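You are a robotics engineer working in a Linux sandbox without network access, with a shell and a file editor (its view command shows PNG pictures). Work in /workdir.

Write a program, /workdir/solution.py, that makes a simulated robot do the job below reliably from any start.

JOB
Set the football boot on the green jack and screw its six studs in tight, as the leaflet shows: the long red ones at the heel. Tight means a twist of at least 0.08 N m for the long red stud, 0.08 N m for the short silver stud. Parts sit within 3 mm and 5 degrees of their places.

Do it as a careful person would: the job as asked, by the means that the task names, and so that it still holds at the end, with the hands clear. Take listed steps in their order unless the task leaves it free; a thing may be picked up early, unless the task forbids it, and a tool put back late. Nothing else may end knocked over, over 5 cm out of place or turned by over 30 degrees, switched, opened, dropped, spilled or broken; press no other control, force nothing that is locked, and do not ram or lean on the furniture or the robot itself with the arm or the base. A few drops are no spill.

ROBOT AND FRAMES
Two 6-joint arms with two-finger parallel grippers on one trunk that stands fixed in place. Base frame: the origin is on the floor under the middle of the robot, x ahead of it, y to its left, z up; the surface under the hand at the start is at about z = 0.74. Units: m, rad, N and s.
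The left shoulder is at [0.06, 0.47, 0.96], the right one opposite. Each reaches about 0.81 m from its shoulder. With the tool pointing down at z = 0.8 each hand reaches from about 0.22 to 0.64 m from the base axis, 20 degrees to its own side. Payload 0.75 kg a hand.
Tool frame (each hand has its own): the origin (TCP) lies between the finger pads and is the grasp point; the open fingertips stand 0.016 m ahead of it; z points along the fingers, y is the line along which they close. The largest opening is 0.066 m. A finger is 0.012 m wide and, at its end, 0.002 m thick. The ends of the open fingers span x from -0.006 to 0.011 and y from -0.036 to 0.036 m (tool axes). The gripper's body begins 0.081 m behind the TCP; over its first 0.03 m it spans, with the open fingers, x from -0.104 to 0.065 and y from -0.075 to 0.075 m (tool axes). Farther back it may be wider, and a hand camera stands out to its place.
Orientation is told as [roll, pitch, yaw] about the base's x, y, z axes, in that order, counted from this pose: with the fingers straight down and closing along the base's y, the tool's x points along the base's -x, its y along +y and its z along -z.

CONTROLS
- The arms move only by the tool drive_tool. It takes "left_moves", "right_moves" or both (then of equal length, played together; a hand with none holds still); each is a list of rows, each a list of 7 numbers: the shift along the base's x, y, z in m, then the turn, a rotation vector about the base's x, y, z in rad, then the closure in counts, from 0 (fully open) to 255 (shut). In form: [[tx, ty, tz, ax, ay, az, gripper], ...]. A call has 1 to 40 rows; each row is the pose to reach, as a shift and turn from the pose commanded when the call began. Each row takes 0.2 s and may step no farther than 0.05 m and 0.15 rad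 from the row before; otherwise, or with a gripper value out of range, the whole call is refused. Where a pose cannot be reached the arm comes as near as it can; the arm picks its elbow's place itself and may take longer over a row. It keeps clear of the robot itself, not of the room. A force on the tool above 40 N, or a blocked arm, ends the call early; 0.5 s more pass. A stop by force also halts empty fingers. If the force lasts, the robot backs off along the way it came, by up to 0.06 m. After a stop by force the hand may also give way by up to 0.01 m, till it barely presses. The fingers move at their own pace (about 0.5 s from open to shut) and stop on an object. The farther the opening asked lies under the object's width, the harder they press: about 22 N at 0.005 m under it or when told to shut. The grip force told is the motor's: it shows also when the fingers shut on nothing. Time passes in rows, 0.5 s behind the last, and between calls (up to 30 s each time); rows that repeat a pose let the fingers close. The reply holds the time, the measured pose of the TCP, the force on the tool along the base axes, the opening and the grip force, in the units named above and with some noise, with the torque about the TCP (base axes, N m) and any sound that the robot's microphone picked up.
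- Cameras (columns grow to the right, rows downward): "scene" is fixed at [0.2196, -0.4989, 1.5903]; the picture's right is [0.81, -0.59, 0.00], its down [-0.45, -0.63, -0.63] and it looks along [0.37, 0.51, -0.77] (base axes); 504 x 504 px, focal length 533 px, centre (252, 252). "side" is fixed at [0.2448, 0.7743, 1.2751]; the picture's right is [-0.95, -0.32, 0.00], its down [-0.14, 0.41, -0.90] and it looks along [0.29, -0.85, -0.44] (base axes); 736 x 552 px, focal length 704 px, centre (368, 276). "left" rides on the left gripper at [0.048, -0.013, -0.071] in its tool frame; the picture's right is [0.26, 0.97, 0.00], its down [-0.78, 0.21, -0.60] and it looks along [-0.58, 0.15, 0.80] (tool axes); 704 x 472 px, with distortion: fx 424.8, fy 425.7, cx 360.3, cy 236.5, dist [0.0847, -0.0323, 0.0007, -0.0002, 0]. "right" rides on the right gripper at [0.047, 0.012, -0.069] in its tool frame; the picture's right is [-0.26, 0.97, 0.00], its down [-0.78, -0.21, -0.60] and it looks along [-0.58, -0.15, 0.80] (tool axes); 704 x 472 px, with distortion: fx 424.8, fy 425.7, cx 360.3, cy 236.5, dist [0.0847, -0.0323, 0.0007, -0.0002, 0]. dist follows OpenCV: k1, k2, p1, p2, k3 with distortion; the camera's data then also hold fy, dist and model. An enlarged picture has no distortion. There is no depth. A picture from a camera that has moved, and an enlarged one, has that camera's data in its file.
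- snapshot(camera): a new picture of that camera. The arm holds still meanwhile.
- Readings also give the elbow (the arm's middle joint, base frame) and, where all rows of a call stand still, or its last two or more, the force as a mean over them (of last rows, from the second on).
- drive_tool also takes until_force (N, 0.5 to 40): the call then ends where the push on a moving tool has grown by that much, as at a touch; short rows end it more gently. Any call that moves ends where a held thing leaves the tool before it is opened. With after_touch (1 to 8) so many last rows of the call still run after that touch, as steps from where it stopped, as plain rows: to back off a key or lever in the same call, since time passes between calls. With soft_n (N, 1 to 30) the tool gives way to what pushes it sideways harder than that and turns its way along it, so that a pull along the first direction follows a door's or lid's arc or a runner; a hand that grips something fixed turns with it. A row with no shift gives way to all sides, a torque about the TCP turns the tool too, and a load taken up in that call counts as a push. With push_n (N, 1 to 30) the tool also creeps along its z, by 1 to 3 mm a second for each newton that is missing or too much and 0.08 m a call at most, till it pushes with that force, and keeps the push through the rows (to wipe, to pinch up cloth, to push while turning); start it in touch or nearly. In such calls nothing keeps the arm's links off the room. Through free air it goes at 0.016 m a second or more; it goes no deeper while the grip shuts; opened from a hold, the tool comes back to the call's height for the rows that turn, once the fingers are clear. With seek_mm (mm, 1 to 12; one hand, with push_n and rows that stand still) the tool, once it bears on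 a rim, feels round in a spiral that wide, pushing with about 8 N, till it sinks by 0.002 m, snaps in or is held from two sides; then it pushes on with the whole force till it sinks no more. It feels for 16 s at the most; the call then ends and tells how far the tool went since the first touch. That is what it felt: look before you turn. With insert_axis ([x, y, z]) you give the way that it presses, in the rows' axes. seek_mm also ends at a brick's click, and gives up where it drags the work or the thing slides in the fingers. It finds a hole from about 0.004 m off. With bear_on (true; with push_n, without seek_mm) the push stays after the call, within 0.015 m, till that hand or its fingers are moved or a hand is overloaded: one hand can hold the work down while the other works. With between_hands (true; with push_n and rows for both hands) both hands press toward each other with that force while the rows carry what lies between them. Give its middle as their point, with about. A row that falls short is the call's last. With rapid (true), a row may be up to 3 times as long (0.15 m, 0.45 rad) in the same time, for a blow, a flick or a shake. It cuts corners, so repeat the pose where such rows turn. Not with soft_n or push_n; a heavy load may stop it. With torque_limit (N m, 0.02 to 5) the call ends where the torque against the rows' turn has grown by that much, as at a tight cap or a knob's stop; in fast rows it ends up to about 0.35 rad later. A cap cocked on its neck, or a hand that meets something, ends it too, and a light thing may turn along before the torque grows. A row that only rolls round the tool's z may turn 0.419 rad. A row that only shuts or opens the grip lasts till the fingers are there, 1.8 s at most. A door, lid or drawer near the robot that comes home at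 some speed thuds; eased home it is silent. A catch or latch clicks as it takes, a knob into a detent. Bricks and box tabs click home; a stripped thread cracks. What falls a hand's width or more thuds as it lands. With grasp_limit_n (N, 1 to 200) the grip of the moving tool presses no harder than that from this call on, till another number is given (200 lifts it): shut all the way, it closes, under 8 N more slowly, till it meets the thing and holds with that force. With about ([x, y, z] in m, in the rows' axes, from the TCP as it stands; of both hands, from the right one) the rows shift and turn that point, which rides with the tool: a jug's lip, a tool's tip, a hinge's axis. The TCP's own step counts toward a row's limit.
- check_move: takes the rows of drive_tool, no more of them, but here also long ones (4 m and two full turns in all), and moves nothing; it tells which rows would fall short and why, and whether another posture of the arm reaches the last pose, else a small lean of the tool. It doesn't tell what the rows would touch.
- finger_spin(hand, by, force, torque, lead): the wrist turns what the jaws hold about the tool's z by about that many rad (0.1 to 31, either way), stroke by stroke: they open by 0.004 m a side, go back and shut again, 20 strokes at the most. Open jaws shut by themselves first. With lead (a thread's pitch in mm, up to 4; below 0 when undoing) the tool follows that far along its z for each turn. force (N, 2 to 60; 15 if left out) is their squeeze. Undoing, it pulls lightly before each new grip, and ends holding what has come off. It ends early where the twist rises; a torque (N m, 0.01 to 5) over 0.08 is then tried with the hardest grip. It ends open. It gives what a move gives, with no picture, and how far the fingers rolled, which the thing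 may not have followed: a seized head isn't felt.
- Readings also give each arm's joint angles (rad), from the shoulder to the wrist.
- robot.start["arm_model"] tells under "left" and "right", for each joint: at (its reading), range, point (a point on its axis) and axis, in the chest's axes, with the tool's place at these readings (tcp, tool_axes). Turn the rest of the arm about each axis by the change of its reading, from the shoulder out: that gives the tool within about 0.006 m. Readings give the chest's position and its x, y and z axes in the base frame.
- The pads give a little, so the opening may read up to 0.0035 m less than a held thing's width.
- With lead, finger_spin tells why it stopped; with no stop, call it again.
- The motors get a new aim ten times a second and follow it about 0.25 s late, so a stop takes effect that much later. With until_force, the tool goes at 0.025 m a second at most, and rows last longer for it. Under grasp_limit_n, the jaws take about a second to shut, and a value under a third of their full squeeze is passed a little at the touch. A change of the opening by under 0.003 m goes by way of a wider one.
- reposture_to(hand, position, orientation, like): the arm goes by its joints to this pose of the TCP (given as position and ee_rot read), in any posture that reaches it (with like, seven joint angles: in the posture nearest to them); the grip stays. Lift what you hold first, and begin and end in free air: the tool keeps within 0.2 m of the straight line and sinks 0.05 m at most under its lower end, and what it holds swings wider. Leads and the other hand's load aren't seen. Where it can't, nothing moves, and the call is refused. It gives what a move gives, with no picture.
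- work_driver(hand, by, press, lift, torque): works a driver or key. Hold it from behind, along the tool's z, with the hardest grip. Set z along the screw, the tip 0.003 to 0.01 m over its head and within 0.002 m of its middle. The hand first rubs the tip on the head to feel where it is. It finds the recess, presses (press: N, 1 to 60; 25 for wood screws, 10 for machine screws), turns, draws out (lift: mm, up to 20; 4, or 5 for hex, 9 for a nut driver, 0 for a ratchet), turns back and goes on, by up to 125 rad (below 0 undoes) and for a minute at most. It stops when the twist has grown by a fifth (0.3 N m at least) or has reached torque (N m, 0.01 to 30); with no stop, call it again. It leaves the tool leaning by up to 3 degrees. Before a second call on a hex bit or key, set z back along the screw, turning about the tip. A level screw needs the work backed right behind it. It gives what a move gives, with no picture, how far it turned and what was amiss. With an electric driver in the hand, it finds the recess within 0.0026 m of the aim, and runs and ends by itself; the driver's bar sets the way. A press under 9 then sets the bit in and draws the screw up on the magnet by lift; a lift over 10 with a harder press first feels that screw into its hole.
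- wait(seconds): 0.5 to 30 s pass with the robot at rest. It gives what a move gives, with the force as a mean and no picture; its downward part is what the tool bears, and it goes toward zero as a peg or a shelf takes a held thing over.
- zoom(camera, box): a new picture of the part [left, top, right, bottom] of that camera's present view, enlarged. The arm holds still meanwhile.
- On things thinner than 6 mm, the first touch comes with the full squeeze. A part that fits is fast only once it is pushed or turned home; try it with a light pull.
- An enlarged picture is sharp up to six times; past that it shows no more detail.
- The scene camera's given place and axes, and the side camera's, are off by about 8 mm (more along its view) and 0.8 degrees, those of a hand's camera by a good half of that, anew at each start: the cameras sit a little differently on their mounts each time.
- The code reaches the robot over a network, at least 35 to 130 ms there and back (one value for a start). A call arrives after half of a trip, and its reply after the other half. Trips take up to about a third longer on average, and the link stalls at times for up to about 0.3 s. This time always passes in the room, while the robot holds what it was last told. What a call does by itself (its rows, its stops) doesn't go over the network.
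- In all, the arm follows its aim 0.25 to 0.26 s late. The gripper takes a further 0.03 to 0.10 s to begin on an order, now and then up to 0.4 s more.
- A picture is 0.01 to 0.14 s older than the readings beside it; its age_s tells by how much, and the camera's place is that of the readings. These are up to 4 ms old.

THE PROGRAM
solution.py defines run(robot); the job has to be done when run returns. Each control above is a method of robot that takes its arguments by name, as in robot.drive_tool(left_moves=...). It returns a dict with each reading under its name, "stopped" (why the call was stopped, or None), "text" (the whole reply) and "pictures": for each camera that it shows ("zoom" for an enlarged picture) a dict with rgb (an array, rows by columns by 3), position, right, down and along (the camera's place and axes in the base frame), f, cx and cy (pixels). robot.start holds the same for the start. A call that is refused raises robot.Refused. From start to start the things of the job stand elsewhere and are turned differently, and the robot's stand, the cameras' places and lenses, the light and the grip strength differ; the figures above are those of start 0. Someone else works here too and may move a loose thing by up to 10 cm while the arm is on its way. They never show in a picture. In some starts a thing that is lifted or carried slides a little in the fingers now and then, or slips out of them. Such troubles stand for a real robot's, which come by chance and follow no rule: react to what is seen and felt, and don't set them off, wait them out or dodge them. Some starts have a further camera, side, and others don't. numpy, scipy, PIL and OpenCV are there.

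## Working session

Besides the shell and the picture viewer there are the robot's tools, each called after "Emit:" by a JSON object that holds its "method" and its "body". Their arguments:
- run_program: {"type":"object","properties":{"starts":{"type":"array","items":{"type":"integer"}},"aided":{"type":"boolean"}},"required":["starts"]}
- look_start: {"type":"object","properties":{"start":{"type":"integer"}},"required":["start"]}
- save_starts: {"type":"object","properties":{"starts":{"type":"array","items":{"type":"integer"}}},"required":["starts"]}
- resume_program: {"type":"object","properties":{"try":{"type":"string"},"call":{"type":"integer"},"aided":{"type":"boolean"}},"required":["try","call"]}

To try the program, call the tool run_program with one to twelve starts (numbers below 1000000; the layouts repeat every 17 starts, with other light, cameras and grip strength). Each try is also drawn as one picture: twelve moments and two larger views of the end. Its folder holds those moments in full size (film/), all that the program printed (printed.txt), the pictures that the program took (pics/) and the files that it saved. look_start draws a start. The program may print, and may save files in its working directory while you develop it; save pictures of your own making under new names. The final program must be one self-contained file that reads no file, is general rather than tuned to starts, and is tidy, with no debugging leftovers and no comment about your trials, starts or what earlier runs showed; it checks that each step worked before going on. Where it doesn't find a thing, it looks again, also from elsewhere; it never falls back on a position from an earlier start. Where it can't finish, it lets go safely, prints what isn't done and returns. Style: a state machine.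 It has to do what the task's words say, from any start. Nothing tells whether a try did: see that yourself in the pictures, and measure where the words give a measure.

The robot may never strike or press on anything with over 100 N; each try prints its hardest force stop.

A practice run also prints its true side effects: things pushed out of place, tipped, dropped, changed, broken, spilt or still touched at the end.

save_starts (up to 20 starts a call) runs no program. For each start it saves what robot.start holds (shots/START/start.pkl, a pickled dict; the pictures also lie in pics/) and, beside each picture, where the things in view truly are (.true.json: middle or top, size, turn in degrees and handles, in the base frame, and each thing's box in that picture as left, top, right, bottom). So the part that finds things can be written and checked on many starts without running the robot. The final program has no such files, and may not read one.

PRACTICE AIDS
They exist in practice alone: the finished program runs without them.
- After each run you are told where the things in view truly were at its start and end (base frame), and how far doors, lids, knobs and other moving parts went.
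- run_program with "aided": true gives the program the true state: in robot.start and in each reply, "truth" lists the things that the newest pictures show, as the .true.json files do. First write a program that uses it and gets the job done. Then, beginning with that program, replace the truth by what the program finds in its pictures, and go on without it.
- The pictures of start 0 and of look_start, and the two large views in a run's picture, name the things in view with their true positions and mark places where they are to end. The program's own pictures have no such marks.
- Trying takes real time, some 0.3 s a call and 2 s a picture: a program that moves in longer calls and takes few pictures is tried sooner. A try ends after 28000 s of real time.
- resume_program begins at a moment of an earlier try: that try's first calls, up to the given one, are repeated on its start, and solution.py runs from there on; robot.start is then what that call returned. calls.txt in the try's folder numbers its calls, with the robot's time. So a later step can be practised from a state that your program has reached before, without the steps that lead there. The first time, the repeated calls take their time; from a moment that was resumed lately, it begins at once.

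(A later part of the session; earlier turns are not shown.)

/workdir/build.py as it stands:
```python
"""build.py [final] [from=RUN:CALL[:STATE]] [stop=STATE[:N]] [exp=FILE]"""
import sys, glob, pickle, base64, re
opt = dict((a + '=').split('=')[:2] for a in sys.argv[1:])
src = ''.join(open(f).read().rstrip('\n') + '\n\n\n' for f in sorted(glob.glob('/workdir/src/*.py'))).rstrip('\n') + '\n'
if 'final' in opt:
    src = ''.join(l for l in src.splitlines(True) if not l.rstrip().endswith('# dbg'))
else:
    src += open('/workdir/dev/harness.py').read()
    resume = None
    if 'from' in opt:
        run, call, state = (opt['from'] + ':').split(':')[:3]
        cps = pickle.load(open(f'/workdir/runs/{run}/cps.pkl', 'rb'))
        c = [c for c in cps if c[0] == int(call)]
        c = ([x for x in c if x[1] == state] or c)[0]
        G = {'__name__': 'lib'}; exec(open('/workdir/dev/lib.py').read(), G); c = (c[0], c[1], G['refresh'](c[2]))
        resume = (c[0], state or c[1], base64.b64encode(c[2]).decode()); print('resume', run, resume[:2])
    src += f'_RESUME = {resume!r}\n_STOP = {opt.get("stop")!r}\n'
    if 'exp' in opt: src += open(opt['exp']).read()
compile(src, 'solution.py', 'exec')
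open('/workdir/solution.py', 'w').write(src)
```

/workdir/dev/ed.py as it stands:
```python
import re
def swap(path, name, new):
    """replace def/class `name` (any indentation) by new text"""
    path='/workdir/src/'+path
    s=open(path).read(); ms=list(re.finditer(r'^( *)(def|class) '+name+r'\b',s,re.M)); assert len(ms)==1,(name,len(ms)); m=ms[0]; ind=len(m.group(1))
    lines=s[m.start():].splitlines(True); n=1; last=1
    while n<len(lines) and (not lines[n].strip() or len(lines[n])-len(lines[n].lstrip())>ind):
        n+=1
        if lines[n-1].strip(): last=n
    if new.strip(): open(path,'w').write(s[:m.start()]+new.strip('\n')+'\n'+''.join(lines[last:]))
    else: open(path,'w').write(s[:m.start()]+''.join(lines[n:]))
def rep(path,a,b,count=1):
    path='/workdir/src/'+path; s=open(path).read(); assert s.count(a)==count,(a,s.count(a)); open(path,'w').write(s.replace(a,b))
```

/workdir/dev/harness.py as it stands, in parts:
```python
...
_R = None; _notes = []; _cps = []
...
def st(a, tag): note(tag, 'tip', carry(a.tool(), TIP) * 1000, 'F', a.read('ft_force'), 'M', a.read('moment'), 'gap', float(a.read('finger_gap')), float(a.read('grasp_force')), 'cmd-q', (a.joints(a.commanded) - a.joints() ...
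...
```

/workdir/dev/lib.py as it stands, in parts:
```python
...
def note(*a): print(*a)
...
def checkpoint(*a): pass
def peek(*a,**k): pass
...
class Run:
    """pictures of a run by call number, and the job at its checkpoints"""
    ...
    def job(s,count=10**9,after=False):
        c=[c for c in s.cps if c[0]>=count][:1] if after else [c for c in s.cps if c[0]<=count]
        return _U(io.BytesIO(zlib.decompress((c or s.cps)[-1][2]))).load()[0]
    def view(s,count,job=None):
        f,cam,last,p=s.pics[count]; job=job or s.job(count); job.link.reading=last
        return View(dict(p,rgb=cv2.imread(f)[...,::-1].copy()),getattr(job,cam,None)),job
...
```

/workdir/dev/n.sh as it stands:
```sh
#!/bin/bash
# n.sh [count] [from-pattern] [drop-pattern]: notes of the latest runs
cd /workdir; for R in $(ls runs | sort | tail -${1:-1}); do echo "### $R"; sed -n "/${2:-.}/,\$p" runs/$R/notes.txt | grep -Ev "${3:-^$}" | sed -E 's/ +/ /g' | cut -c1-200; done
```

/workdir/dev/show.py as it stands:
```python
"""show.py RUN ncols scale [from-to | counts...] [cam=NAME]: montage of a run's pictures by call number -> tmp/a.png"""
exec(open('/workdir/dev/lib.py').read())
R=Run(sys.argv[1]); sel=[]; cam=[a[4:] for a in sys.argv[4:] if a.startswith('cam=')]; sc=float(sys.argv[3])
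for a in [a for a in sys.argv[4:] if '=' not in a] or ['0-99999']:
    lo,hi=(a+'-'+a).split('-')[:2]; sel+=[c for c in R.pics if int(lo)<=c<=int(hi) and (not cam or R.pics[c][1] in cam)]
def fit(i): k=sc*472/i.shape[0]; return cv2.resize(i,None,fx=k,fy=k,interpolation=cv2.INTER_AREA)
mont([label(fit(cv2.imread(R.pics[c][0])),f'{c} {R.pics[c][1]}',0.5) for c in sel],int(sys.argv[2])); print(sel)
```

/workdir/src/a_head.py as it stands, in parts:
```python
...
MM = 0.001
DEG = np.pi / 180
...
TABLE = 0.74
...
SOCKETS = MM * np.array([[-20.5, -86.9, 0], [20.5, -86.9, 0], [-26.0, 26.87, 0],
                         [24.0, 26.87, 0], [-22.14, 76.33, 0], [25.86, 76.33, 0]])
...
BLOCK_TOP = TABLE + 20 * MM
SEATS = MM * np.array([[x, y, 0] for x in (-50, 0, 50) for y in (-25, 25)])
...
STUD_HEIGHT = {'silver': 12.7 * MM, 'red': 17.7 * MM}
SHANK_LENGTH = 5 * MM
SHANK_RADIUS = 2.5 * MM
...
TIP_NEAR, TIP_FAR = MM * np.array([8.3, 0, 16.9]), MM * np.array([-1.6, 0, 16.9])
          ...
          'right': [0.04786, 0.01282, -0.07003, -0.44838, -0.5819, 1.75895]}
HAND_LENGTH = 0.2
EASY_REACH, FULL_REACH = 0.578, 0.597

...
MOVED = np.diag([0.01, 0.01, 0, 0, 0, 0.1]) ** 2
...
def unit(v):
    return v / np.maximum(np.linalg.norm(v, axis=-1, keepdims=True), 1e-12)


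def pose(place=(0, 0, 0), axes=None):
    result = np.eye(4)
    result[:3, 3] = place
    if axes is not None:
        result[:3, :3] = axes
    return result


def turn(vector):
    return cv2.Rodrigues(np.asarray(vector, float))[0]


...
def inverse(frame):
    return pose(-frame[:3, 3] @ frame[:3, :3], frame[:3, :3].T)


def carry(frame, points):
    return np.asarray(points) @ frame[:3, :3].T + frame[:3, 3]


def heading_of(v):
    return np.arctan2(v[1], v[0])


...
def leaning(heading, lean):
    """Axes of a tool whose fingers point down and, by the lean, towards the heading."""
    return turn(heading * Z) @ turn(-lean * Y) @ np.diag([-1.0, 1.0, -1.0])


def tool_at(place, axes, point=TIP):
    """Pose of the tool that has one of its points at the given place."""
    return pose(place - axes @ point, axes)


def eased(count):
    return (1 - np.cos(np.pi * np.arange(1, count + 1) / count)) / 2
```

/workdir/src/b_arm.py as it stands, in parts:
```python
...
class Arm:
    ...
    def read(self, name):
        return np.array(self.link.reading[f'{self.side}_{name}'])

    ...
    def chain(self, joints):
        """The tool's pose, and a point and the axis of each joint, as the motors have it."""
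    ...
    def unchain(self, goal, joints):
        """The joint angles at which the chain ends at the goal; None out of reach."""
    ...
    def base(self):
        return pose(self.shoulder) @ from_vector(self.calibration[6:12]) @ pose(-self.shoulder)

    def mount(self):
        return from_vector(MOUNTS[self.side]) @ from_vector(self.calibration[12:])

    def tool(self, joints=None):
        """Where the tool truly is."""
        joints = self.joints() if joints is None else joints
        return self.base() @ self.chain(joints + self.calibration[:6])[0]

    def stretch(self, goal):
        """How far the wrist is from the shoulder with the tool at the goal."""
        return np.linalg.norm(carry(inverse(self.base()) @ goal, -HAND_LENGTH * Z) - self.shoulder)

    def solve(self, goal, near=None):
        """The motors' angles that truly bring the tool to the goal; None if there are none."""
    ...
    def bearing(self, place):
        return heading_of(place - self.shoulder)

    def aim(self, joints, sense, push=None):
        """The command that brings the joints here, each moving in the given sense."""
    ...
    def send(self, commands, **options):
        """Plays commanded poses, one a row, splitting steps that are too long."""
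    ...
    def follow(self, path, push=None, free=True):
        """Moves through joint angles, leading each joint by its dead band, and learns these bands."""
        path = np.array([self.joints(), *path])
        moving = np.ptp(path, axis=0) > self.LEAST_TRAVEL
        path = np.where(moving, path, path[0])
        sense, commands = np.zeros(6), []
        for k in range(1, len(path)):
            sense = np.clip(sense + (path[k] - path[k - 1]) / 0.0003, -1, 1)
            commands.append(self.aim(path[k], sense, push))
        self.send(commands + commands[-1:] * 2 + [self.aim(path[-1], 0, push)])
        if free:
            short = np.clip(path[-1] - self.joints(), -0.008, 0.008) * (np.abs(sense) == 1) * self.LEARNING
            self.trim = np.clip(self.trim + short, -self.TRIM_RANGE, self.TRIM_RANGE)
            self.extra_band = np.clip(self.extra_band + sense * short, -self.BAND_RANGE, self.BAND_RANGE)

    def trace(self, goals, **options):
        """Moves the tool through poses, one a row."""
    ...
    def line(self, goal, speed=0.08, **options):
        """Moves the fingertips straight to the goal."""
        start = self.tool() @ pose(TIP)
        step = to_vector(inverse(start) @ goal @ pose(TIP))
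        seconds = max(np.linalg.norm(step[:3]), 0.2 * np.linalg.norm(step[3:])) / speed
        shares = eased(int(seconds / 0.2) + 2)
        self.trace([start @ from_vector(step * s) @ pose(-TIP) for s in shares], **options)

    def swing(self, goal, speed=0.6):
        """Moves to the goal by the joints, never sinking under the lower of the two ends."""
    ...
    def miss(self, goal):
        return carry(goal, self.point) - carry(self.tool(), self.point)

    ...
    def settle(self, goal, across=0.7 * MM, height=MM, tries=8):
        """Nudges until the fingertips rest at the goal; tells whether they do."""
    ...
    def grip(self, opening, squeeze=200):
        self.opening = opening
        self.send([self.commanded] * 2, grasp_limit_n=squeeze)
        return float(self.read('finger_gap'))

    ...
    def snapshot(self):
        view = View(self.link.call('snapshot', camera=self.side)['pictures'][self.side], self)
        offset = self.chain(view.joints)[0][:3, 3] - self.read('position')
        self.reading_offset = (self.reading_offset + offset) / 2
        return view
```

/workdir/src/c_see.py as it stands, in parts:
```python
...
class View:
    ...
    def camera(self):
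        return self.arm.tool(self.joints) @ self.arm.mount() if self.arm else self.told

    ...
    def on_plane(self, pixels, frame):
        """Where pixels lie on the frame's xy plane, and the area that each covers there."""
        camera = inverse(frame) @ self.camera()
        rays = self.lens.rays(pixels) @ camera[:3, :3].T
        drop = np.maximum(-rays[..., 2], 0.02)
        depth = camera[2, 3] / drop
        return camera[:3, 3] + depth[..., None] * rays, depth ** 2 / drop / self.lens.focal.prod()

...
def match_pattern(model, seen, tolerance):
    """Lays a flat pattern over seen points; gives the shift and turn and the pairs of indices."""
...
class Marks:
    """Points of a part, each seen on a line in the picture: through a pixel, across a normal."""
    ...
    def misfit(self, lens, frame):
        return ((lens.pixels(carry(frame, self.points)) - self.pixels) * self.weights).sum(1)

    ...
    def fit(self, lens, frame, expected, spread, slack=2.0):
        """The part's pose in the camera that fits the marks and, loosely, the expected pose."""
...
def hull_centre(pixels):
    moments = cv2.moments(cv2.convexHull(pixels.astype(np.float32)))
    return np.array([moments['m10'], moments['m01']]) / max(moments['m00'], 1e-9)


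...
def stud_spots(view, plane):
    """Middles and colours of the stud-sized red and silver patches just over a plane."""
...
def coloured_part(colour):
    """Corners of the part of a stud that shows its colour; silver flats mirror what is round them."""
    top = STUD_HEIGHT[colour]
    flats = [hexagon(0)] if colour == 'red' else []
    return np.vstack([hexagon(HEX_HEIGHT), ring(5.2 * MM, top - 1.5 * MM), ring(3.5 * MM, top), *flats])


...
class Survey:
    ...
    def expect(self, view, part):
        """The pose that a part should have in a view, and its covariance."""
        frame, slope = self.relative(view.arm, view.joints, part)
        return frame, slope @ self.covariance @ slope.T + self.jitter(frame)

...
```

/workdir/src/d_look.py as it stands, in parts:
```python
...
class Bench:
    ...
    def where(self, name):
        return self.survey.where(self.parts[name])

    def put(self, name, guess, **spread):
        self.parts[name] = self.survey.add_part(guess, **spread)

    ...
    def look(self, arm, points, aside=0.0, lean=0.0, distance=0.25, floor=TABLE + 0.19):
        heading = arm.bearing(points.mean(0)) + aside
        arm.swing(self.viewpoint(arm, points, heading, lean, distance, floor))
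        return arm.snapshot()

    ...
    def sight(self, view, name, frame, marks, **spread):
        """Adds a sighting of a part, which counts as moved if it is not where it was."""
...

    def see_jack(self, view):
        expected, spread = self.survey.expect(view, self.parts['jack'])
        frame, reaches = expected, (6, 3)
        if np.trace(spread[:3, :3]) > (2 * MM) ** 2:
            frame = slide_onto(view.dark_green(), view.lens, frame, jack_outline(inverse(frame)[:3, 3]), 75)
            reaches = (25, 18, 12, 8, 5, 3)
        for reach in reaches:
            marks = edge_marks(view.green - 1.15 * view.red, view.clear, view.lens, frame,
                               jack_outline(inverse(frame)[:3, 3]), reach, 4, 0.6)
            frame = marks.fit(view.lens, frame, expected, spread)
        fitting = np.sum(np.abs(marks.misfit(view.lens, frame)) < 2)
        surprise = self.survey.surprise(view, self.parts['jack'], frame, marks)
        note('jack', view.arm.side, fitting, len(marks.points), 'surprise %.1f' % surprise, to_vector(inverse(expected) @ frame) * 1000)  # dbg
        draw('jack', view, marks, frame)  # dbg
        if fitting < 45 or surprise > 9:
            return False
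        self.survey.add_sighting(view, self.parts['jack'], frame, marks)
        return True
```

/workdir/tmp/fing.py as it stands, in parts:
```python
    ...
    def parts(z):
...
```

View /workdir/tmp/a.png

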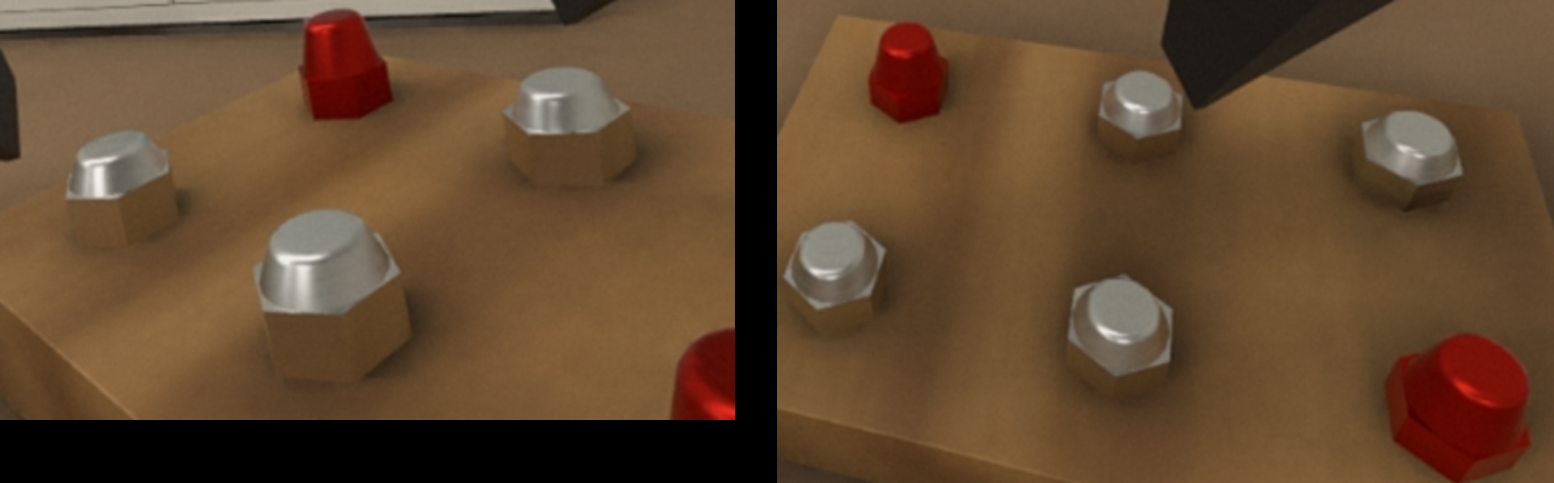

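```bash
cd /workdir && cat > tmp/e.py <<'EOF'
exec(open('/workdir/dev/ed.py').read())
rep('d_look.py','''    def see_jack(self, view):''','''    def see_block(self, view, least=3):
        """Finds the block by its studs; gives the colours by seat, or None."""
        block = self.where('block')
        spots, colours = stud_spots(view, block @ pose(STUD_MIDDLE))
        shift, pairs = match_pattern(SEATS, view.on_plane(spots, block @ pose(STUD_MIDDLE))[0], 9 * MM)
        if len(pairs) < least:
            note('block not seen', len(spots), len(pairs))  # dbg
            return None
        frame = inverse(view.camera()) @ block @ shift
        points = np.array([SEATS[seat] + STUD_MIDDLE for seat, _ in pairs])
        pixels = view.lens.pixels(carry(frame, points)) + [
            spots[k] - hull_centre(view.lens.pixels(carry(frame, SEATS[seat] + coloured_part(colours[k]))))
            for seat, k in pairs]
        marks = Marks.spots(points, pixels, 0.3 * MM * view.lens.focal[0] / carry(frame, points)[:, 2].mean())
        frame = marks.fit(view.lens, frame, frame, self.survey.expect(view, self.parts['block'])[1] + MOVED)
        if np.abs(marks.misfit(view.lens, frame)).max() < 6 and self.sight(view, 'block', frame, marks, height=0.002):
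            return {seat: colours[k] for seat, k in pairs}

    def see_jack(self, view):''')
rep('a_head.py','SHANK_LENGTH =','STUD_MIDDLE = 9 * MM * Z\nSHANK_LENGTH =')
EOF
python tmp/e.py; cat > tmp/x1.py <<'EOF'
def zoom(r,point,size):
    v=r.lens.pixels(carry(inverse(r.tool()@r.mount()),point)); 
    return _R.zoom(camera=r.side,box=[int(v[0]-size*1.5),max(0,int(v[1]-size)),int(v[0]+size*1.5),int(v[1]+size)])
def ts(): note([(t['name'][6:9], t['centre'], t['yaw'], t['tilt'], t['foot_top_z']) for t in _R.truth if 'stud' in t['name'] and t['centre'][2]>0.7675])
def experiment(job):
    a,r,b=job.left,job.right,job.bench
    r.line(pose(0.08*Z)@r.tool())
    b.put('block',pose([0.566,-0.305,BLOCK_TOP],turn(-119*DEG*Z)),height=0.002)
    for aside,lean,dist in ((0,0,0.22),(20,25,0.18),(-25,15,0.18)):
        note(b.see_block(b.look(r,carry(b.where('block'),SEATS*1.3),aside*DEG,lean*DEG,dist,TABLE+0.08)))
    B=b.where('block'); p=min(carry(B,SEATS),key=lambda s:np.linalg.norm(s[:2]-[0.545,-0.293]))
    hd=heading_of(B[:3,0])+30*DEG; hd+=60*DEG*round((r.bearing(p)+25*DEG-hd)/(60*DEG))
    G=tool_at(p+2.5*MM*Z,leaning(hd,42*DEG),TIP_NEAR); note(hd/DEG,r.solve(G))
    r.opening=0.03; r.point=TIP_NEAR
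    r.swing(pose(0.05*Z)@G); r.line(pose(0.02*Z)@G,0.03); note(r.miss(pose(0.02*Z)@G)*1000)
    note(b.see_block(r.snapshot(),1))
    G=b.where('block')@inverse(B)@G
    r.line(pose(1.5*MM*Z)@G,0.015); note(r.miss(G)*1000)
    r.settle(G,MM,MM,4); note(r.miss(G)*1000)
    r.snapshot(); peek('scene',np.array([0.554,-0.294,0.77]),0.05)
    r.grip(0); st(r,'grip'); r.snapshot()
    r.line(pose(0.012*Z)@r.tool(),0.01); st(r,'lift'); r.snapshot(); ts()
    r.line(pose(0.06*Z)@r.tool()); r.snapshot(); ts()
    zoom(r,carry(r.tool(),TIP_NEAR),70)
    peek('side',np.array([0.52,-0.294,0.85]),0.1)
    checkpoint(job,job.done)
EOF
python build.py from=024_start0:100 exp=tmp/x1.py
```

```text
resume 024_start0 (100, 'done')
```

Emit:
{"method": "resume_program", "body": {"try": "024_start0", "call": 100, "aided": true}}

```text
start 0: the program ran to its end; ended at 186 s after 7 calls; force stops 0; side effects: none; picture: runs/025_start0/film.png
truly, at the start (base frame, m): football boot middle [0.568, 0.277, 0.816], turned -147.0 degrees; long red stud middle [0.53, -0.338, 0.767], turned -119.0 degrees; long red stud middle [0.622, -0.274, 0.767], turned -119.0 degrees; short silver stud middle [0.579, -0.25, 0.764], turned -119.0 degrees; short silver stud middle [0.554, -0.294, 0.764], turned -119.0 degrees; short silver stud middle [0.598, -0.318, 0.764], turned -119.0 degrees; short silver stud middle [0.574, -0.362, 0.764], turned -119.0 degrees; stud block middle [0.576, -0.306, 0.75], turned -119.0 degrees; carrying board middle [0.568, 0.277, 0.787], turned -147.0 degrees
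truly, at the end (base frame, m): football boot middle [0.56, -0.02, 0.844], turned 180.0 degrees; long red stud middle [0.53, -0.338, 0.767], turned -119.0 degrees; long red stud middle [0.622, -0.274, 0.767], turned -119.0 degrees; short silver stud middle [0.579, -0.25, 0.764], turned -119.0 degrees; short silver stud middle [0.554, -0.294, 0.764], turned -119.0 degrees; short silver stud middle [0.598, -0.318, 0.764], turned -119.0 degrees; short silver stud middle [0.574, -0.362, 0.764], turned -119.0 degrees; stud block middle [0.576, -0.306, 0.75], turned -119.0 degrees; leaflet middle [0.839, -0.111, 0.873], turned -97.0 degrees; carrying board middle [0.568, 0.277, 0.787], turned -147.0 degrees; tack carton middle [0.92, -0.42, 0.762], turned -94.0 degrees; tack carton middle [0.925, -0.505, 0.762], turned -89.0 degrees
Traceback (most recent call last):
  File "solution.py", line 1194, in run
    if 'experiment' in globals(): checkpoint(job, job.run); experiment(job)
                                                            ~~~~~~~~~~^^^^^
  File "solution.py", line 1223, in experiment
    r.swing(pose(0.05*Z)@G); r.line(pose(0.02*Z)@G,0.03); note(r.miss(pose(0.02*Z)@G)*1000)
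    ~~~~~~~^^^^^^^^^^^^^^^^
  File "solution.py", line 326, in swing
    raise Setback(f'the {self.side} hand cannot reach {goal[:3, 3].round(3)}')
<run_path>.Setback: the right hand cannot reach [ 0.54 -0.29  0.83]
```

```bash
cd /workdir && dev/n.sh 1 . | sed 's/np.int64//g' | cut -c1-170; python dev/show.py 025_start0 3 0.72 108-200
```

```text
### 025_start0
100 172s ===== run
103 178s sight block right 12 surprise 2.0 misfit 0.66 [-1.04 0.58 1. -1.09 -0.72 2.31]
103 178s {(0): 'silver', (1): 'red', (2): 'silver', (3): 'silver', (4): 'red', (5): 'silver'}
105 182s sight block right 12 surprise 2.8 misfit 0.75 [0.15 0.97 0.65 0.34 0.26 5.04]
105 182s {(0): 'silver', (1): 'red', (2): 'silver', (3): 'silver', (4): 'red', (5): 'silver'}
107 186s sight block right 12 surprise 2.3 misfit 0.71 [ 0.47 0.33 -0.33 -0.1 -0.69 -1.19]
107 186s {(0): 'silver', (1): 'red', (2): 'silver', (3): 'silver', (4): 'red', (5): 'silver'}
107 186s 31.25 [ 0.28 0.58 1.98 2.23 0.15 -2.43]
107 186s Traceback (most recent call last):
 File "solution.py", line 1194, in run
 if 'experiment' in globals(): checkpoint(job, job.run); experiment(job)
 ~~~~~~~~~~^^^^^
 File "solution.py", line 1223, in experiment
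 r.swing(pose(0.05*Z)@G); r.line(pose(0.02*Z)@G,0.03); note(r.miss(pose(0.02*Z)@G)*1000)
 ~~~~~~~^^^^^^^^^^^^^^^^
 File "solution.py", line 326, in swing
 raise Setback(f'the {self.side} hand cannot reach {goal[:3, 3].round(3)}')
<run_path>.Setback: the right hand cannot reach [ 0.54 -0.29 0.83]Traceback (most recent call last):
  File "/workdir/dev/show.py", line 7, in <module>
    mont([label(fit(cv2.imread(R.pics[c][0])),f'{c} {R.pics[c][1]}',0.5) for c in sel],int(sys.argv[2])); print(sel)
    ~~~~^^^^^^^^^^^^^^^^^^^^^^^^^^^^^^^^^^^^^^^^^^^^^^^^^^^^^^^^^^^^^^^^^^^^^^^^^^^^^^^^^^^^^^^^^^^^^^^^
  File "<string>", line 36, in mont
ValueError: max() iterable argument is empty
```

```bash
cd /workdir && cat > tmp/e.py <<'EOF'
exec(open('/workdir/dev/ed.py').read())
swap('b_arm.py','solve','''
    def posture(self, goal):
        """Rough joint angles for a pose, with the elbow up and the wrist bent forwards."""
        wrist = carry(goal, -HAND_LENGTH * Z) - self.shoulder
        fold = np.arccos(min(np.linalg.norm(wrist) / ARM_LENGTH, 1))
        rise = np.arcsin(unit(wrist)[2])
        joints = np.array([heading_of(wrist) * self.axes[0, 2], np.pi / 2 - rise - fold - ELBOW_KINK,
                           2 * fold + ELBOW_KINK, 0, 0, 0])
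        frame, _, axes = self.chain(joints)
        forearm = np.array([np.cross(axes[4], axes[3]), axes[4], axes[3]])
        joints[3:] = Rotation.from_matrix(forearm @ goal[:3, :3] @ frame[:3, :3].T @ forearm.T).as_euler('ZYZ')
        joints[5] *= np.sign(axes[3] @ axes[5])
        return joints

    def solve(self, goal, near=None):
        """The motors' angles that truly bring the tool to the goal; None if there are none."""
        if self.stretch(goal) > FULL_REACH:
            return None
        goal = inverse(self.base()) @ goal
        joints = self.unchain(goal, self.posture(goal) if near is None else near + self.calibration[:6])
        if joints is None:
            return None
        joints -= self.calibration[:6]
        free = np.all((joints > self.limits[:, 0] + 0.06) & (joints < self.limits[:, 1] - 0.11))
        return joints if free and joints[4] > 0.12 else None
''')
rep('a_head.py','HAND_LENGTH = 0.2\n','ARM_LENGTH, HAND_LENGTH, ELBOW_KINK = 0.606, 0.2, 0.197\n')
EOF
python tmp/e.py; cat > tmp/t2.py <<'EOF'
exec(open('/workdir/dev/lib.py').read())
job=Run('024_start0').job(); r=job.right
for p in ([.545,-.293,.76],[.38,-.36,.76],[.62,-.15,.76],[.4,-.13,.76],[.62,-.38,.76]):
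    p=np.array(p); print(p)
    for a in (0,40,60,80,100,120):
        G=tool_at(p,leaning(r.bearing(p)+a*DEG,40*DEG),TIP_NEAR); print('  ',a,r.solve(G),r.posture(G) if a==60 else '',round(r.stretch(G),3))
EOF
python tmp/t2.py; sed -i 's/r.bearing(p)+25\*DEG/r.bearing(p)+80*DEG/' tmp/x1.py; python build.py from=024_start0:100 exp=tmp/x1.py
```

```text
[ 0.55 -0.29  0.76]
   0 None  0.384
   40 [ 0.15  0.66  1.8   1.24  0.49 -1.94]  0.423
   60 [ 0.1   0.75  1.6   0.97  0.78 -1.98] [ 0.1   0.74  1.59  0.95  0.86 -1.97] 0.464
   80 [ 0.09  0.87  1.34  0.78  1.07 -2.06]  0.51
   100 [ 0.11  1.02  1.03  0.64  1.38 -2.17]  0.555
   120 None  0.594
[ 0.38 -0.36  0.76]
   0 None  0.207
   40 [-0.01  0.38  2.49  1.76  0.53 -2.7 ]  0.252
   60 [-0.07  0.43  2.32  1.26  0.66 -2.55] [-0.07  0.41  2.32  1.21  0.75 -2.51] 0.295
   80 [-0.06  0.5   2.15  0.92  0.84 -2.52]  0.341
   100 [-0.02  0.58  1.97  0.68  1.02 -2.56]  0.384
   120 [ 0.05  0.65  1.81  0.5   1.19 -2.66]  0.421
[ 0.62 -0.15  0.76]
   0 [ 0.52  0.87  1.33 -0.01  0.17  0.02]  0.513
   40 [ 0.36  1.    1.07  0.8   0.67 -1.36]  0.55
   60 None [ 0.32  1.2   0.65  0.73  1.15 -1.5 ] 0.59
   80 None  0.635
   100 None  0.681
   120 None  0.721
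[ 0.4  -0.13  0.76]
   0 None  0.349
   40 [ 0.56  0.59  1.95  1.36  0.48 -2.1 ]  0.389
   60 [ 0.52  0.67  1.76  1.03  0.74 -2.09] [ 0.51  0.66  1.76  1.01  0.82 -2.08] 0.431
   80 [ 0.51  0.78  1.53  0.81  1.01 -2.15]  0.477
   100 [ 0.53  0.9   1.27  0.65  1.28 -2.26]  0.521
   120 [ 0.58  1.04  0.99  0.51  1.55 -2.4 ]  0.56
[ 0.62 -0.38  0.76]
   0 None  0.434
   40 [-0.02  0.77  1.55  1.06  0.53 -1.71]  0.473
   60 [-0.07  0.88  1.32  0.88  0.85 -1.81] [-0.07  0.87  1.31  0.87  0.93 -1.8 ] 0.513
   80 [-0.08  1.03  0.99  0.74  1.19 -1.91]  0.559
   100 None  0.604
   120 None  0.643
resume 024_start0 (100, 'done')
```

Emit:
{"method": "resume_program", "body": {"try": "024_start0", "call": 100, "aided": true}}

```text
start 0: the program ran to its end; ended at 205 s after 21 calls; force stops 0; side effects: boot stud is still touched; picture: runs/026_start0/film.png
truly, at the start (base frame, m): football boot middle [0.568, 0.277, 0.816], turned -147.0 degrees; long red stud middle [0.53, -0.338, 0.767], turned -119.0 degrees; long red stud middle [0.622, -0.274, 0.767], turned -119.0 degrees; short silver stud middle [0.579, -0.25, 0.764], turned -119.0 degrees; short silver stud middle [0.554, -0.294, 0.764], turned -119.0 degrees; short silver stud middle [0.598, -0.318, 0.764], turned -119.0 degrees; short silver stud middle [0.574, -0.362, 0.764], turned -119.0 degrees; stud block middle [0.576, -0.306, 0.75], turned -119.0 degrees; carrying board middle [0.568, 0.277, 0.787], turned -147.0 degrees
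truly, at the end (base frame, m): football boot middle [0.56, -0.02, 0.844], turned 180.0 degrees; long red stud middle [0.53, -0.338, 0.767], turned -119.0 degrees; long red stud middle [0.622, -0.274, 0.767], turned -119.0 degrees; short silver stud middle [0.579, -0.25, 0.764], turned -119.0 degrees; short silver stud middle [0.552, -0.295, 0.837], turned -119.0 degrees; short silver stud middle [0.598, -0.318, 0.764], turned -119.0 degrees; short silver stud middle [0.574, -0.362, 0.764], turned -119.0 degrees; stud block middle [0.576, -0.306, 0.75], turned -119.0 degrees; leaflet middle [0.839, -0.111, 0.873], turned -97.0 degrees; carrying board middle [0.568, 0.277, 0.787], turned -147.0 degrees
```

```bash
cd /workdir && dev/n.sh 1 "^107" | sed 's/np.int64//g' | cut -c1-170; python dev/show.py 026_start0 3 0.72 108-200 2>&1 | tail -1
```

```text
### 026_start0
107 186s sight block right 12 surprise 2.8 misfit 0.74 [ 0.67 0.46 -0.36 0.03 -0.67 -1.2 ]
107 186s {(0): 'silver', (1): 'red', (2): 'silver', (3): 'silver', (4): 'red', (5): 'silver'}
107 186s 91.25 [ 0.08 0.81 1.46 0.89 0.96 -2.05]
109 195s [0.24 0.9 0.66]
110 195s sight block right 6 surprise 3.7 misfit 0.78 [-0.8 -1.2 0. 0.04 -0.86 -1.4 ]
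110 195s {(1): 'red', (2): 'silver', (3): 'silver'}
111 198s [-0.02 0.35 -1. ]
111 198s [-0.02 0.35 -1. ]
114 200s grip tip [ 544.18 -288.96 768.32] F [-2.1 -1.2 -0.5] M [ 0.02 -0.05 -0.09] gap 0.0149 21.4 cmd-q [ -2.38 -26.5 -1.67 3.4 3.01 -2.4 ]
116 202s lift tip [ 543.31 -289.11 780.66] F [ 1.2 -0.3 -3.1] M [-0.03 -0.08 -0.1 ] gap 0.0149 22 cmd-q [ -1.8 -23.91 -3.82 6.37 2.21 -6.82]
117 202s [('sil', [0.553, -0.294, 0.777], -119.0, 0, [0.768, 0.786])]
119 205s [('sil', [0.552, -0.295, 0.837], -119.0, 1, [0.828, 0.846])]
121 205s ===== done
[110, 112, 113, 115, 117, 119, 120, 121]
```

View /workdir/tmp/a.png

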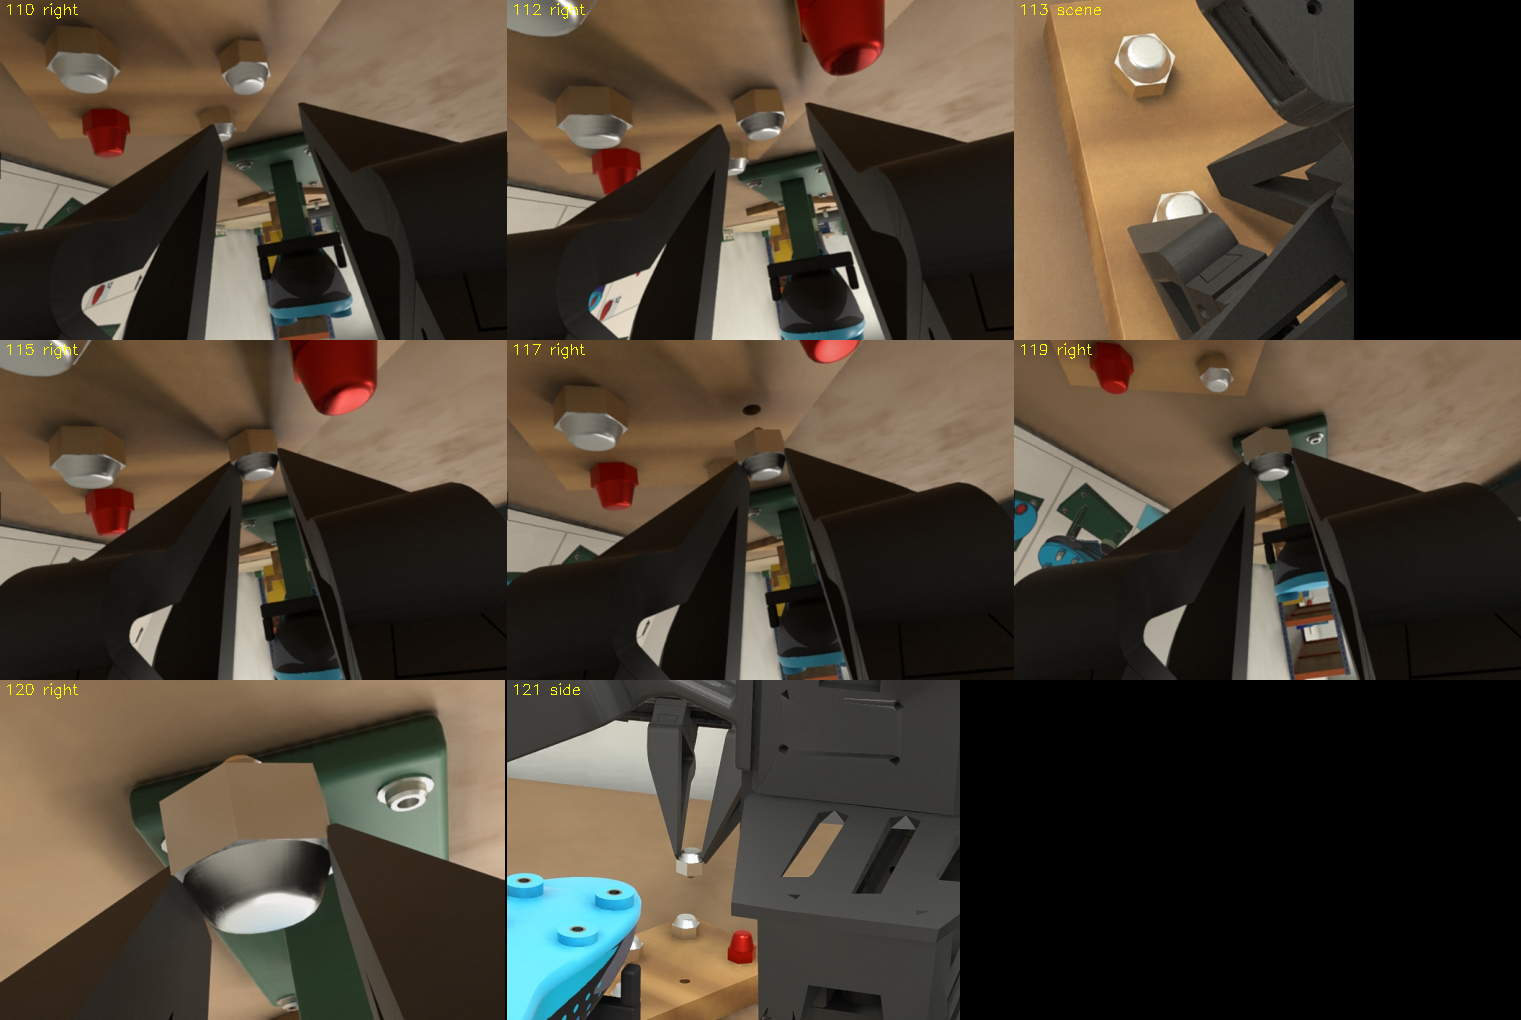

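```bash
cd /workdir && cat >> dev/harness.py <<'EOF'
def zoom(r,point,size):
    c=carry(inverse(r.tool()@r.mount()),point); v=r.lens.pixels(c); size=size*425/c[2]
    try: return _R.zoom(camera=r.side,box=[max(0,int(v[0]-size*1.2)),max(0,int(v[1]-size)),min(704,int(v[0]+size*1.2)),min(472,int(v[1]+size))])
    except _R.Refused: pass
def ts(): note([(t['name'][5:9], t['centre'], t['yaw'], t['tilt'], t['foot_top_z']) for t in _R.truth if t['name'].endswith('stud') and abs(t['foot_top_z'][0]-0.755)>0.0012])
EOF
cat > tmp/x1.py <<'EOF'
def experiment(job):
    a,r,b=job.left,job.right,job.bench
    S=carry(b.where('boot'),SOCKETS[2])
    r.point=TIP_NEAR+leaning(0,42*DEG).T@np.array([0,0,-4.2*MM])
    G=tool_at(S,leaning(r.bearing(S)+30*DEG,42*DEG),r.point); job.G=G; job.S=S
    r.line(pose(0.13*Z)@r.tool())
    r.swing(pose(0.04*Z)@G)
    back=turn((a.bearing(S)+10*DEG)*Z)[:,0]
    a.swing(tool_at(S-0.07*back+0.012*Z,leaning(a.bearing(S)+10*DEG,50*DEG)))
    r.line(pose(0.015*Z)@G,0.03); r.snapshot(); a.snapshot()
    r.line(pose(0.009*Z)@G,0.01); r.settle(pose(0.009*Z)@G,0.4*MM,1.5*MM,5)
    for h in (9,6,4,2,0):
        if h<9: r.line(pose(h*MM*Z)@G,0.004,free=False)
        note(h,-r.miss(G)*1000); zoom(r,S+0.006*Z,0.018); zoom(a,S+0.006*Z,0.018); ts(); st(r,'')
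    checkpoint(job,job.done)
EOF
python build.py from=026_start0:121 exp=tmp/x1.py
```

```text
resume 026_start0 (121, 'done')
```

Emit:
{"method": "resume_program", "body": {"try": "026_start0", "call": 121, "aided": true}}

```text
start 0: the program ran to its end; ended at 241 s after 26 calls; force stops 0; side effects: boot stud is still touched; picture: runs/027_start0/film.png
truly, at the start (base frame, m): football boot middle [0.568, 0.277, 0.816], turned -147.0 degrees; long red stud middle [0.53, -0.338, 0.767], turned -119.0 degrees; long red stud middle [0.622, -0.274, 0.767], turned -119.0 degrees; short silver stud middle [0.579, -0.25, 0.764], turned -119.0 degrees; short silver stud middle [0.554, -0.294, 0.764], turned -119.0 degrees; short silver stud middle [0.598, -0.318, 0.764], turned -119.0 degrees; short silver stud middle [0.574, -0.362, 0.764], turned -119.0 degrees; stud block middle [0.576, -0.306, 0.75], turned -119.0 degrees; carrying board middle [0.568, 0.277, 0.787], turned -147.0 degrees
truly, at the end (base frame, m): football boot middle [0.56, -0.02, 0.844], turned 179.0 degrees; long red stud middle [0.53, -0.338, 0.767], turned -119.0 degrees; long red stud middle [0.622, -0.274, 0.767], turned -119.0 degrees; short silver stud middle [0.579, -0.25, 0.764], turned -119.0 degrees; short silver stud middle [0.588, -0.048, 0.905], turned -141.0 degrees; short silver stud middle [0.598, -0.318, 0.764], turned -119.0 degrees; short silver stud middle [0.574, -0.362, 0.764], turned -119.0 degrees; leaflet middle [0.839, -0.111, 0.873], turned -97.0 degrees; stud block middle [0.576, -0.306, 0.75], turned -119.0 degrees; carrying board middle [0.568, 0.277, 0.787], turned -147.0 degrees
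```

```bash
cd /workdir && dev/n.sh 1 . | sed 's/np.int64//g' | cut -c1-170; python dev/show.py 027_start0 4 0.6 2>&1 | tail -1
```

```text
### 027_start0
121 205s ===== run
129 223s nudge [-0.84 -1.12 -2.25] step [-0.73 0. 5.68 0. 0. 0. ] short [-0.65 -1.97 4.54 7.69 -3.56 -5.11]
130 225s nudge [-0.35 0.27 0.46] step [0. 0. 0. 3.52 0. 0. ] short [-0.05 2.26 2.07 -1.19 -3.47 1.43]
131 227s nudge [ 0.18 -0.56 -1.96] step [ 0. 0. 6.36 0. -6.88 0. ] short [-0.38 -0.85 8.48 4.44 -3.49 -8.89]
132 228s nudge [-0.9 -0.55 -2.2 ] step [0. 0. 5.23 0. 0. 0. ] short [ 0.18 0.43 2.42 1.03 -0.5 3.3 ]
133 230s nudge [-0.48 0.03 -1.21] step [0. 0. 2.67 0. 0. 0. ] short [ 0.46 -0.97 5.82 3.56 -7.32 0.15]
133 230s 9 [ 0.02 -0.71 9.92]
135 230s [(' sil', [0.586, -0.049, 0.911], -141.0, 1, [0.902, 0.92])]
135 230s tip [577.62 -42.69 915.13] F [-1.4 -1.2 0.3] M [-0.1 0.07 0.08] gap 0.0149 22 cmd-q [ -1.1 -30.57 5.02 6.29 -8.03 -2.05]
136 233s 6 [-0.77 0.37 5.67]
138 233s [(' sil', [0.586, -0.048, 0.906], -140.0, 0, [0.897, 0.915])]
138 233s tip [576.81 -41.68 910.92] F [-2.3 -0.4 -2.2] M [ 0.15 -0.19 -0.09] gap 0.0149 22.1 cmd-q [ -2.49 -29.19 -1.49 2.11 -1.58 2.82]
139 235s 4 [0.09 0.52 5.22]
141 235s [(' sil', [0.587, -0.047, 0.907], -141.0, 0, [0.899, 0.916])]
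141 235s tip [577.72 -41.52 910.45] F [-12.4 -7.3 -3.1] M [ 0.1 -0.16 -0.09] gap 0.0149 21.8 cmd-q [ -2.76 -33.31 12.94 11.65 -11.81 -13.63]
142 238s 2 [1.31 0.65 4.97]
144 238s [(' sil', [0.588, -0.048, 0.906], -141.0, 1, [0.897, 0.915])]
144 238s tip [578.89 -41.45 910.25] F [7.6 4.7 0.7] M [-0.06 0.03 0.01] gap 0.0149 22.4 cmd-q [ -1. -28.98 5.72 1.25 -0.72 -3.66]
145 241s 0 [2.02 0.26 4.49]
147 241s [(' sil', [0.588, -0.048, 0.905], -141.0, 0, [0.896, 0.914])]
147 241s tip [579.6 -41.86 909.78] F [-6.3 -3.7 -0.7] M [ 0.13 -0.14 -0.09] gap 0.0149 21.5 cmd-q [ 0.44 -27.79 7.62 0.23 -2.07 -3.16]
147 241s ===== done
[126, 127, 134, 135, 137, 138, 140, 141, 143, 144, 146, 147]
```

View /workdir/tmp/a.png

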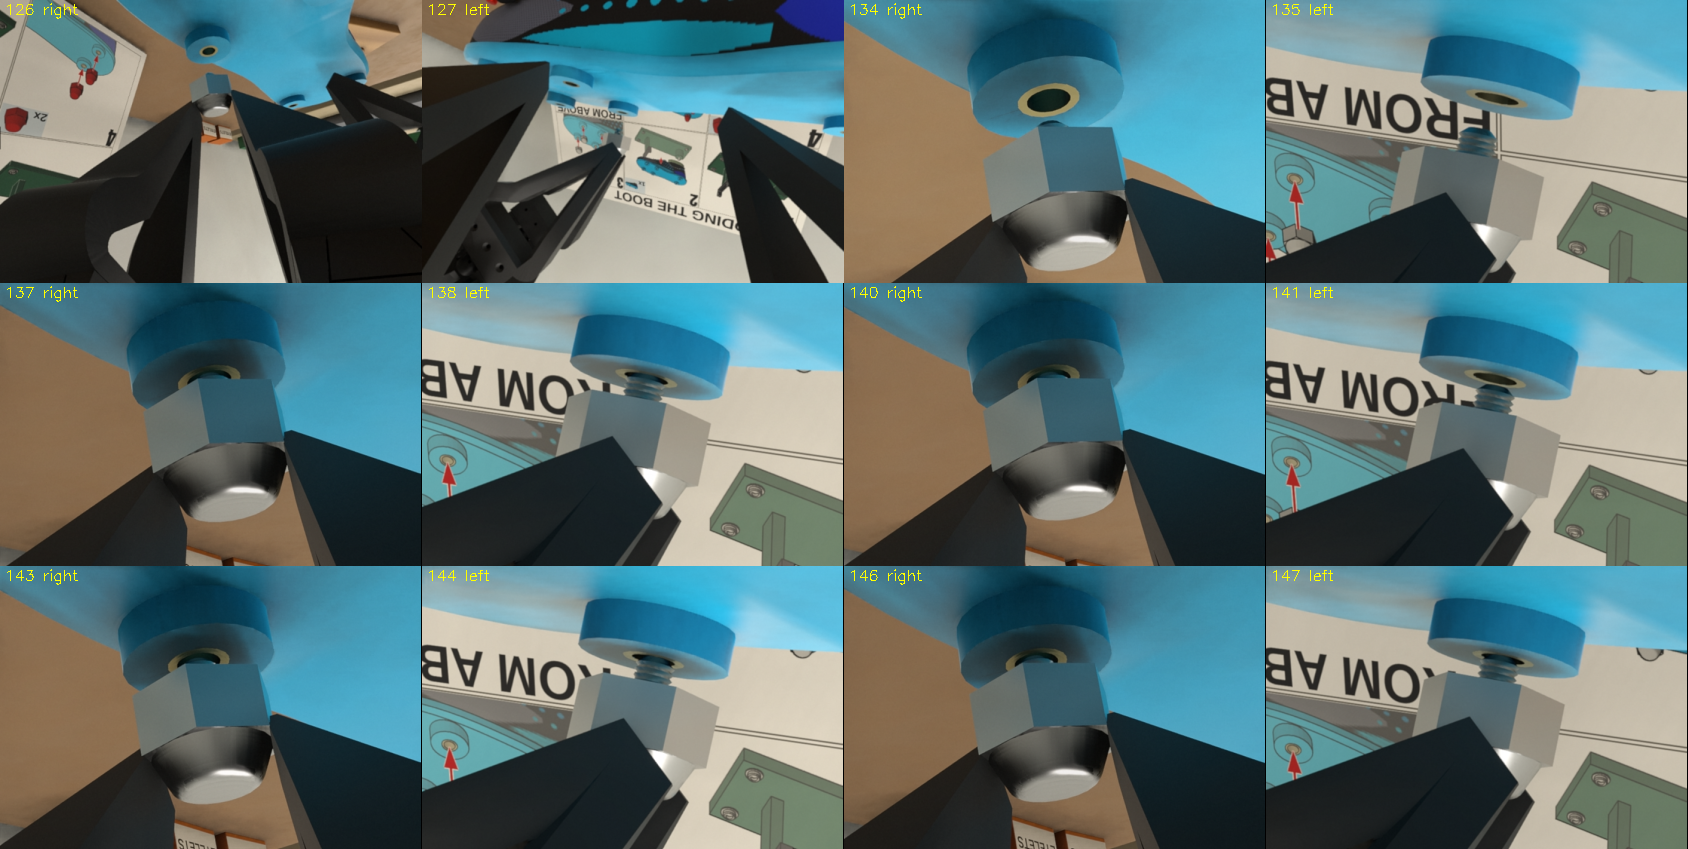

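```bash
cd /workdir
python - <<'EOF'
exec(open('/workdir/dev/ed.py').read())
rep('b_arm.py',"self.send(commands + commands[-1:] * 2 + [self.aim(path[-1], 0, push)])","self.send(commands + commands[-1:] * 2)")
EOF
cat > tmp/x1.py <<'EOF'
def experiment(job):
    a,r,b=job.left,job.right,job.bench
    S=job.S; r.point=TIP_NEAR; r.trim*=0.6
    def G(psi,h): return tool_at(S+h*Z,leaning(r.bearing(S)+psi*DEG,42*DEG),TIP_NEAR)
    def w(t): note(t,-r.miss(G(0,0))*1000,'psi %.1f'%((heading_of(r.tool()[:3,1])-np.pi/2-r.bearing(S))/DEG),'gap',r.read('finger_gap')*1000,r.read('grasp_force'),r.read('ft_force'),r.read('moment'))
    for k in range(26):
        h=carry(r.tool(),TIP_NEAR)[2]-S[2]
        r.trace([G(30-60*s,h) for s in eased(14)],push=-1.5*Z,free=False); w('turned %d'%k)
        if k<3 or k%3==0: zoom(a,S+0.006*Z,0.018); ts()
        r.grip(0.028); w('opened')
        h=max(6.5-0.16*k,3)*MM
        r.trace([G(-30+60*s,h+2*MM*np.sin(np.pi*s)) for s in eased(14)]); w('back')
        r.settle(G(30,h),1.5*MM,1.5*MM,3)
        r.grip(0); w('closed')
    checkpoint(job,job.done)
EOF
python build.py from=027_start0:147 exp=tmp/x1.py
```

```text
resume 027_start0 (147, 'done')
```

Emit:
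{"method": "resume_program", "body": {"try": "027_start0", "call": 147, "aided": true}}

```text
start 0: the program ran to its end; ended at 563 s after 153 calls; force stops 0; side effects: none; picture: runs/028_start0/film.png
truly, at the start (base frame, m): football boot middle [0.568, 0.277, 0.816], turned -147.0 degrees; long red stud middle [0.53, -0.338, 0.767], turned -119.0 degrees; long red stud middle [0.622, -0.274, 0.767], turned -119.0 degrees; short silver stud middle [0.579, -0.25, 0.764], turned -119.0 degrees; short silver stud middle [0.554, -0.294, 0.764], turned -119.0 degrees; short silver stud middle [0.598, -0.318, 0.764], turned -119.0 degrees; short silver stud middle [0.574, -0.362, 0.764], turned -119.0 degrees; stud block middle [0.576, -0.306, 0.75], turned -119.0 degrees; carrying board middle [0.568, 0.277, 0.787], turned -147.0 degrees
truly, at the end (base frame, m): football boot middle [0.559, -0.02, 0.844], turned 179.0 degrees; long red stud middle [0.53, -0.338, 0.767], turned -119.0 degrees; long red stud middle [0.622, -0.274, 0.767], turned -119.0 degrees; short silver stud middle [0.579, -0.25, 0.764], turned -119.0 degrees; short silver stud middle [0.587, -0.048, 0.902], turned 164.0 degrees; short silver stud middle [0.598, -0.318, 0.764], turned -119.0 degrees; short silver stud middle [0.574, -0.362, 0.764], turned -119.0 degrees; leaflet middle [0.839, -0.111, 0.873], turned -97.0 degrees; stud block middle [0.576, -0.306, 0.75], turned -119.0 degrees; carrying board middle [0.568, 0.277, 0.787], turned -147.0 degrees
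n
    if 'experiment' in globals(): checkpoint(job, job.run); experiment(job)
                                                            ~~~~~~~~~~^^^^^
  File "solution.py", line 1237, in experiment
    r.grip(0); w('closed')
    ~~~~~~^^^
  File "solution.py", line 374, in grip
    self.send([self.commanded] * 2, grasp_limit_n=squeeze)
    ~~~~~~~~~^^^^^^^^^^^^^^^^^^^^^^^^^^^^^^^^^^^^^^^^^^^^^
  File "solution.py", line 297, in send
    raise Setback(reply['stopped'])
<run_path>.Setback: stopped in row 2 (right hand): the held thing left the tool; the commanded pose is now the measured one
```

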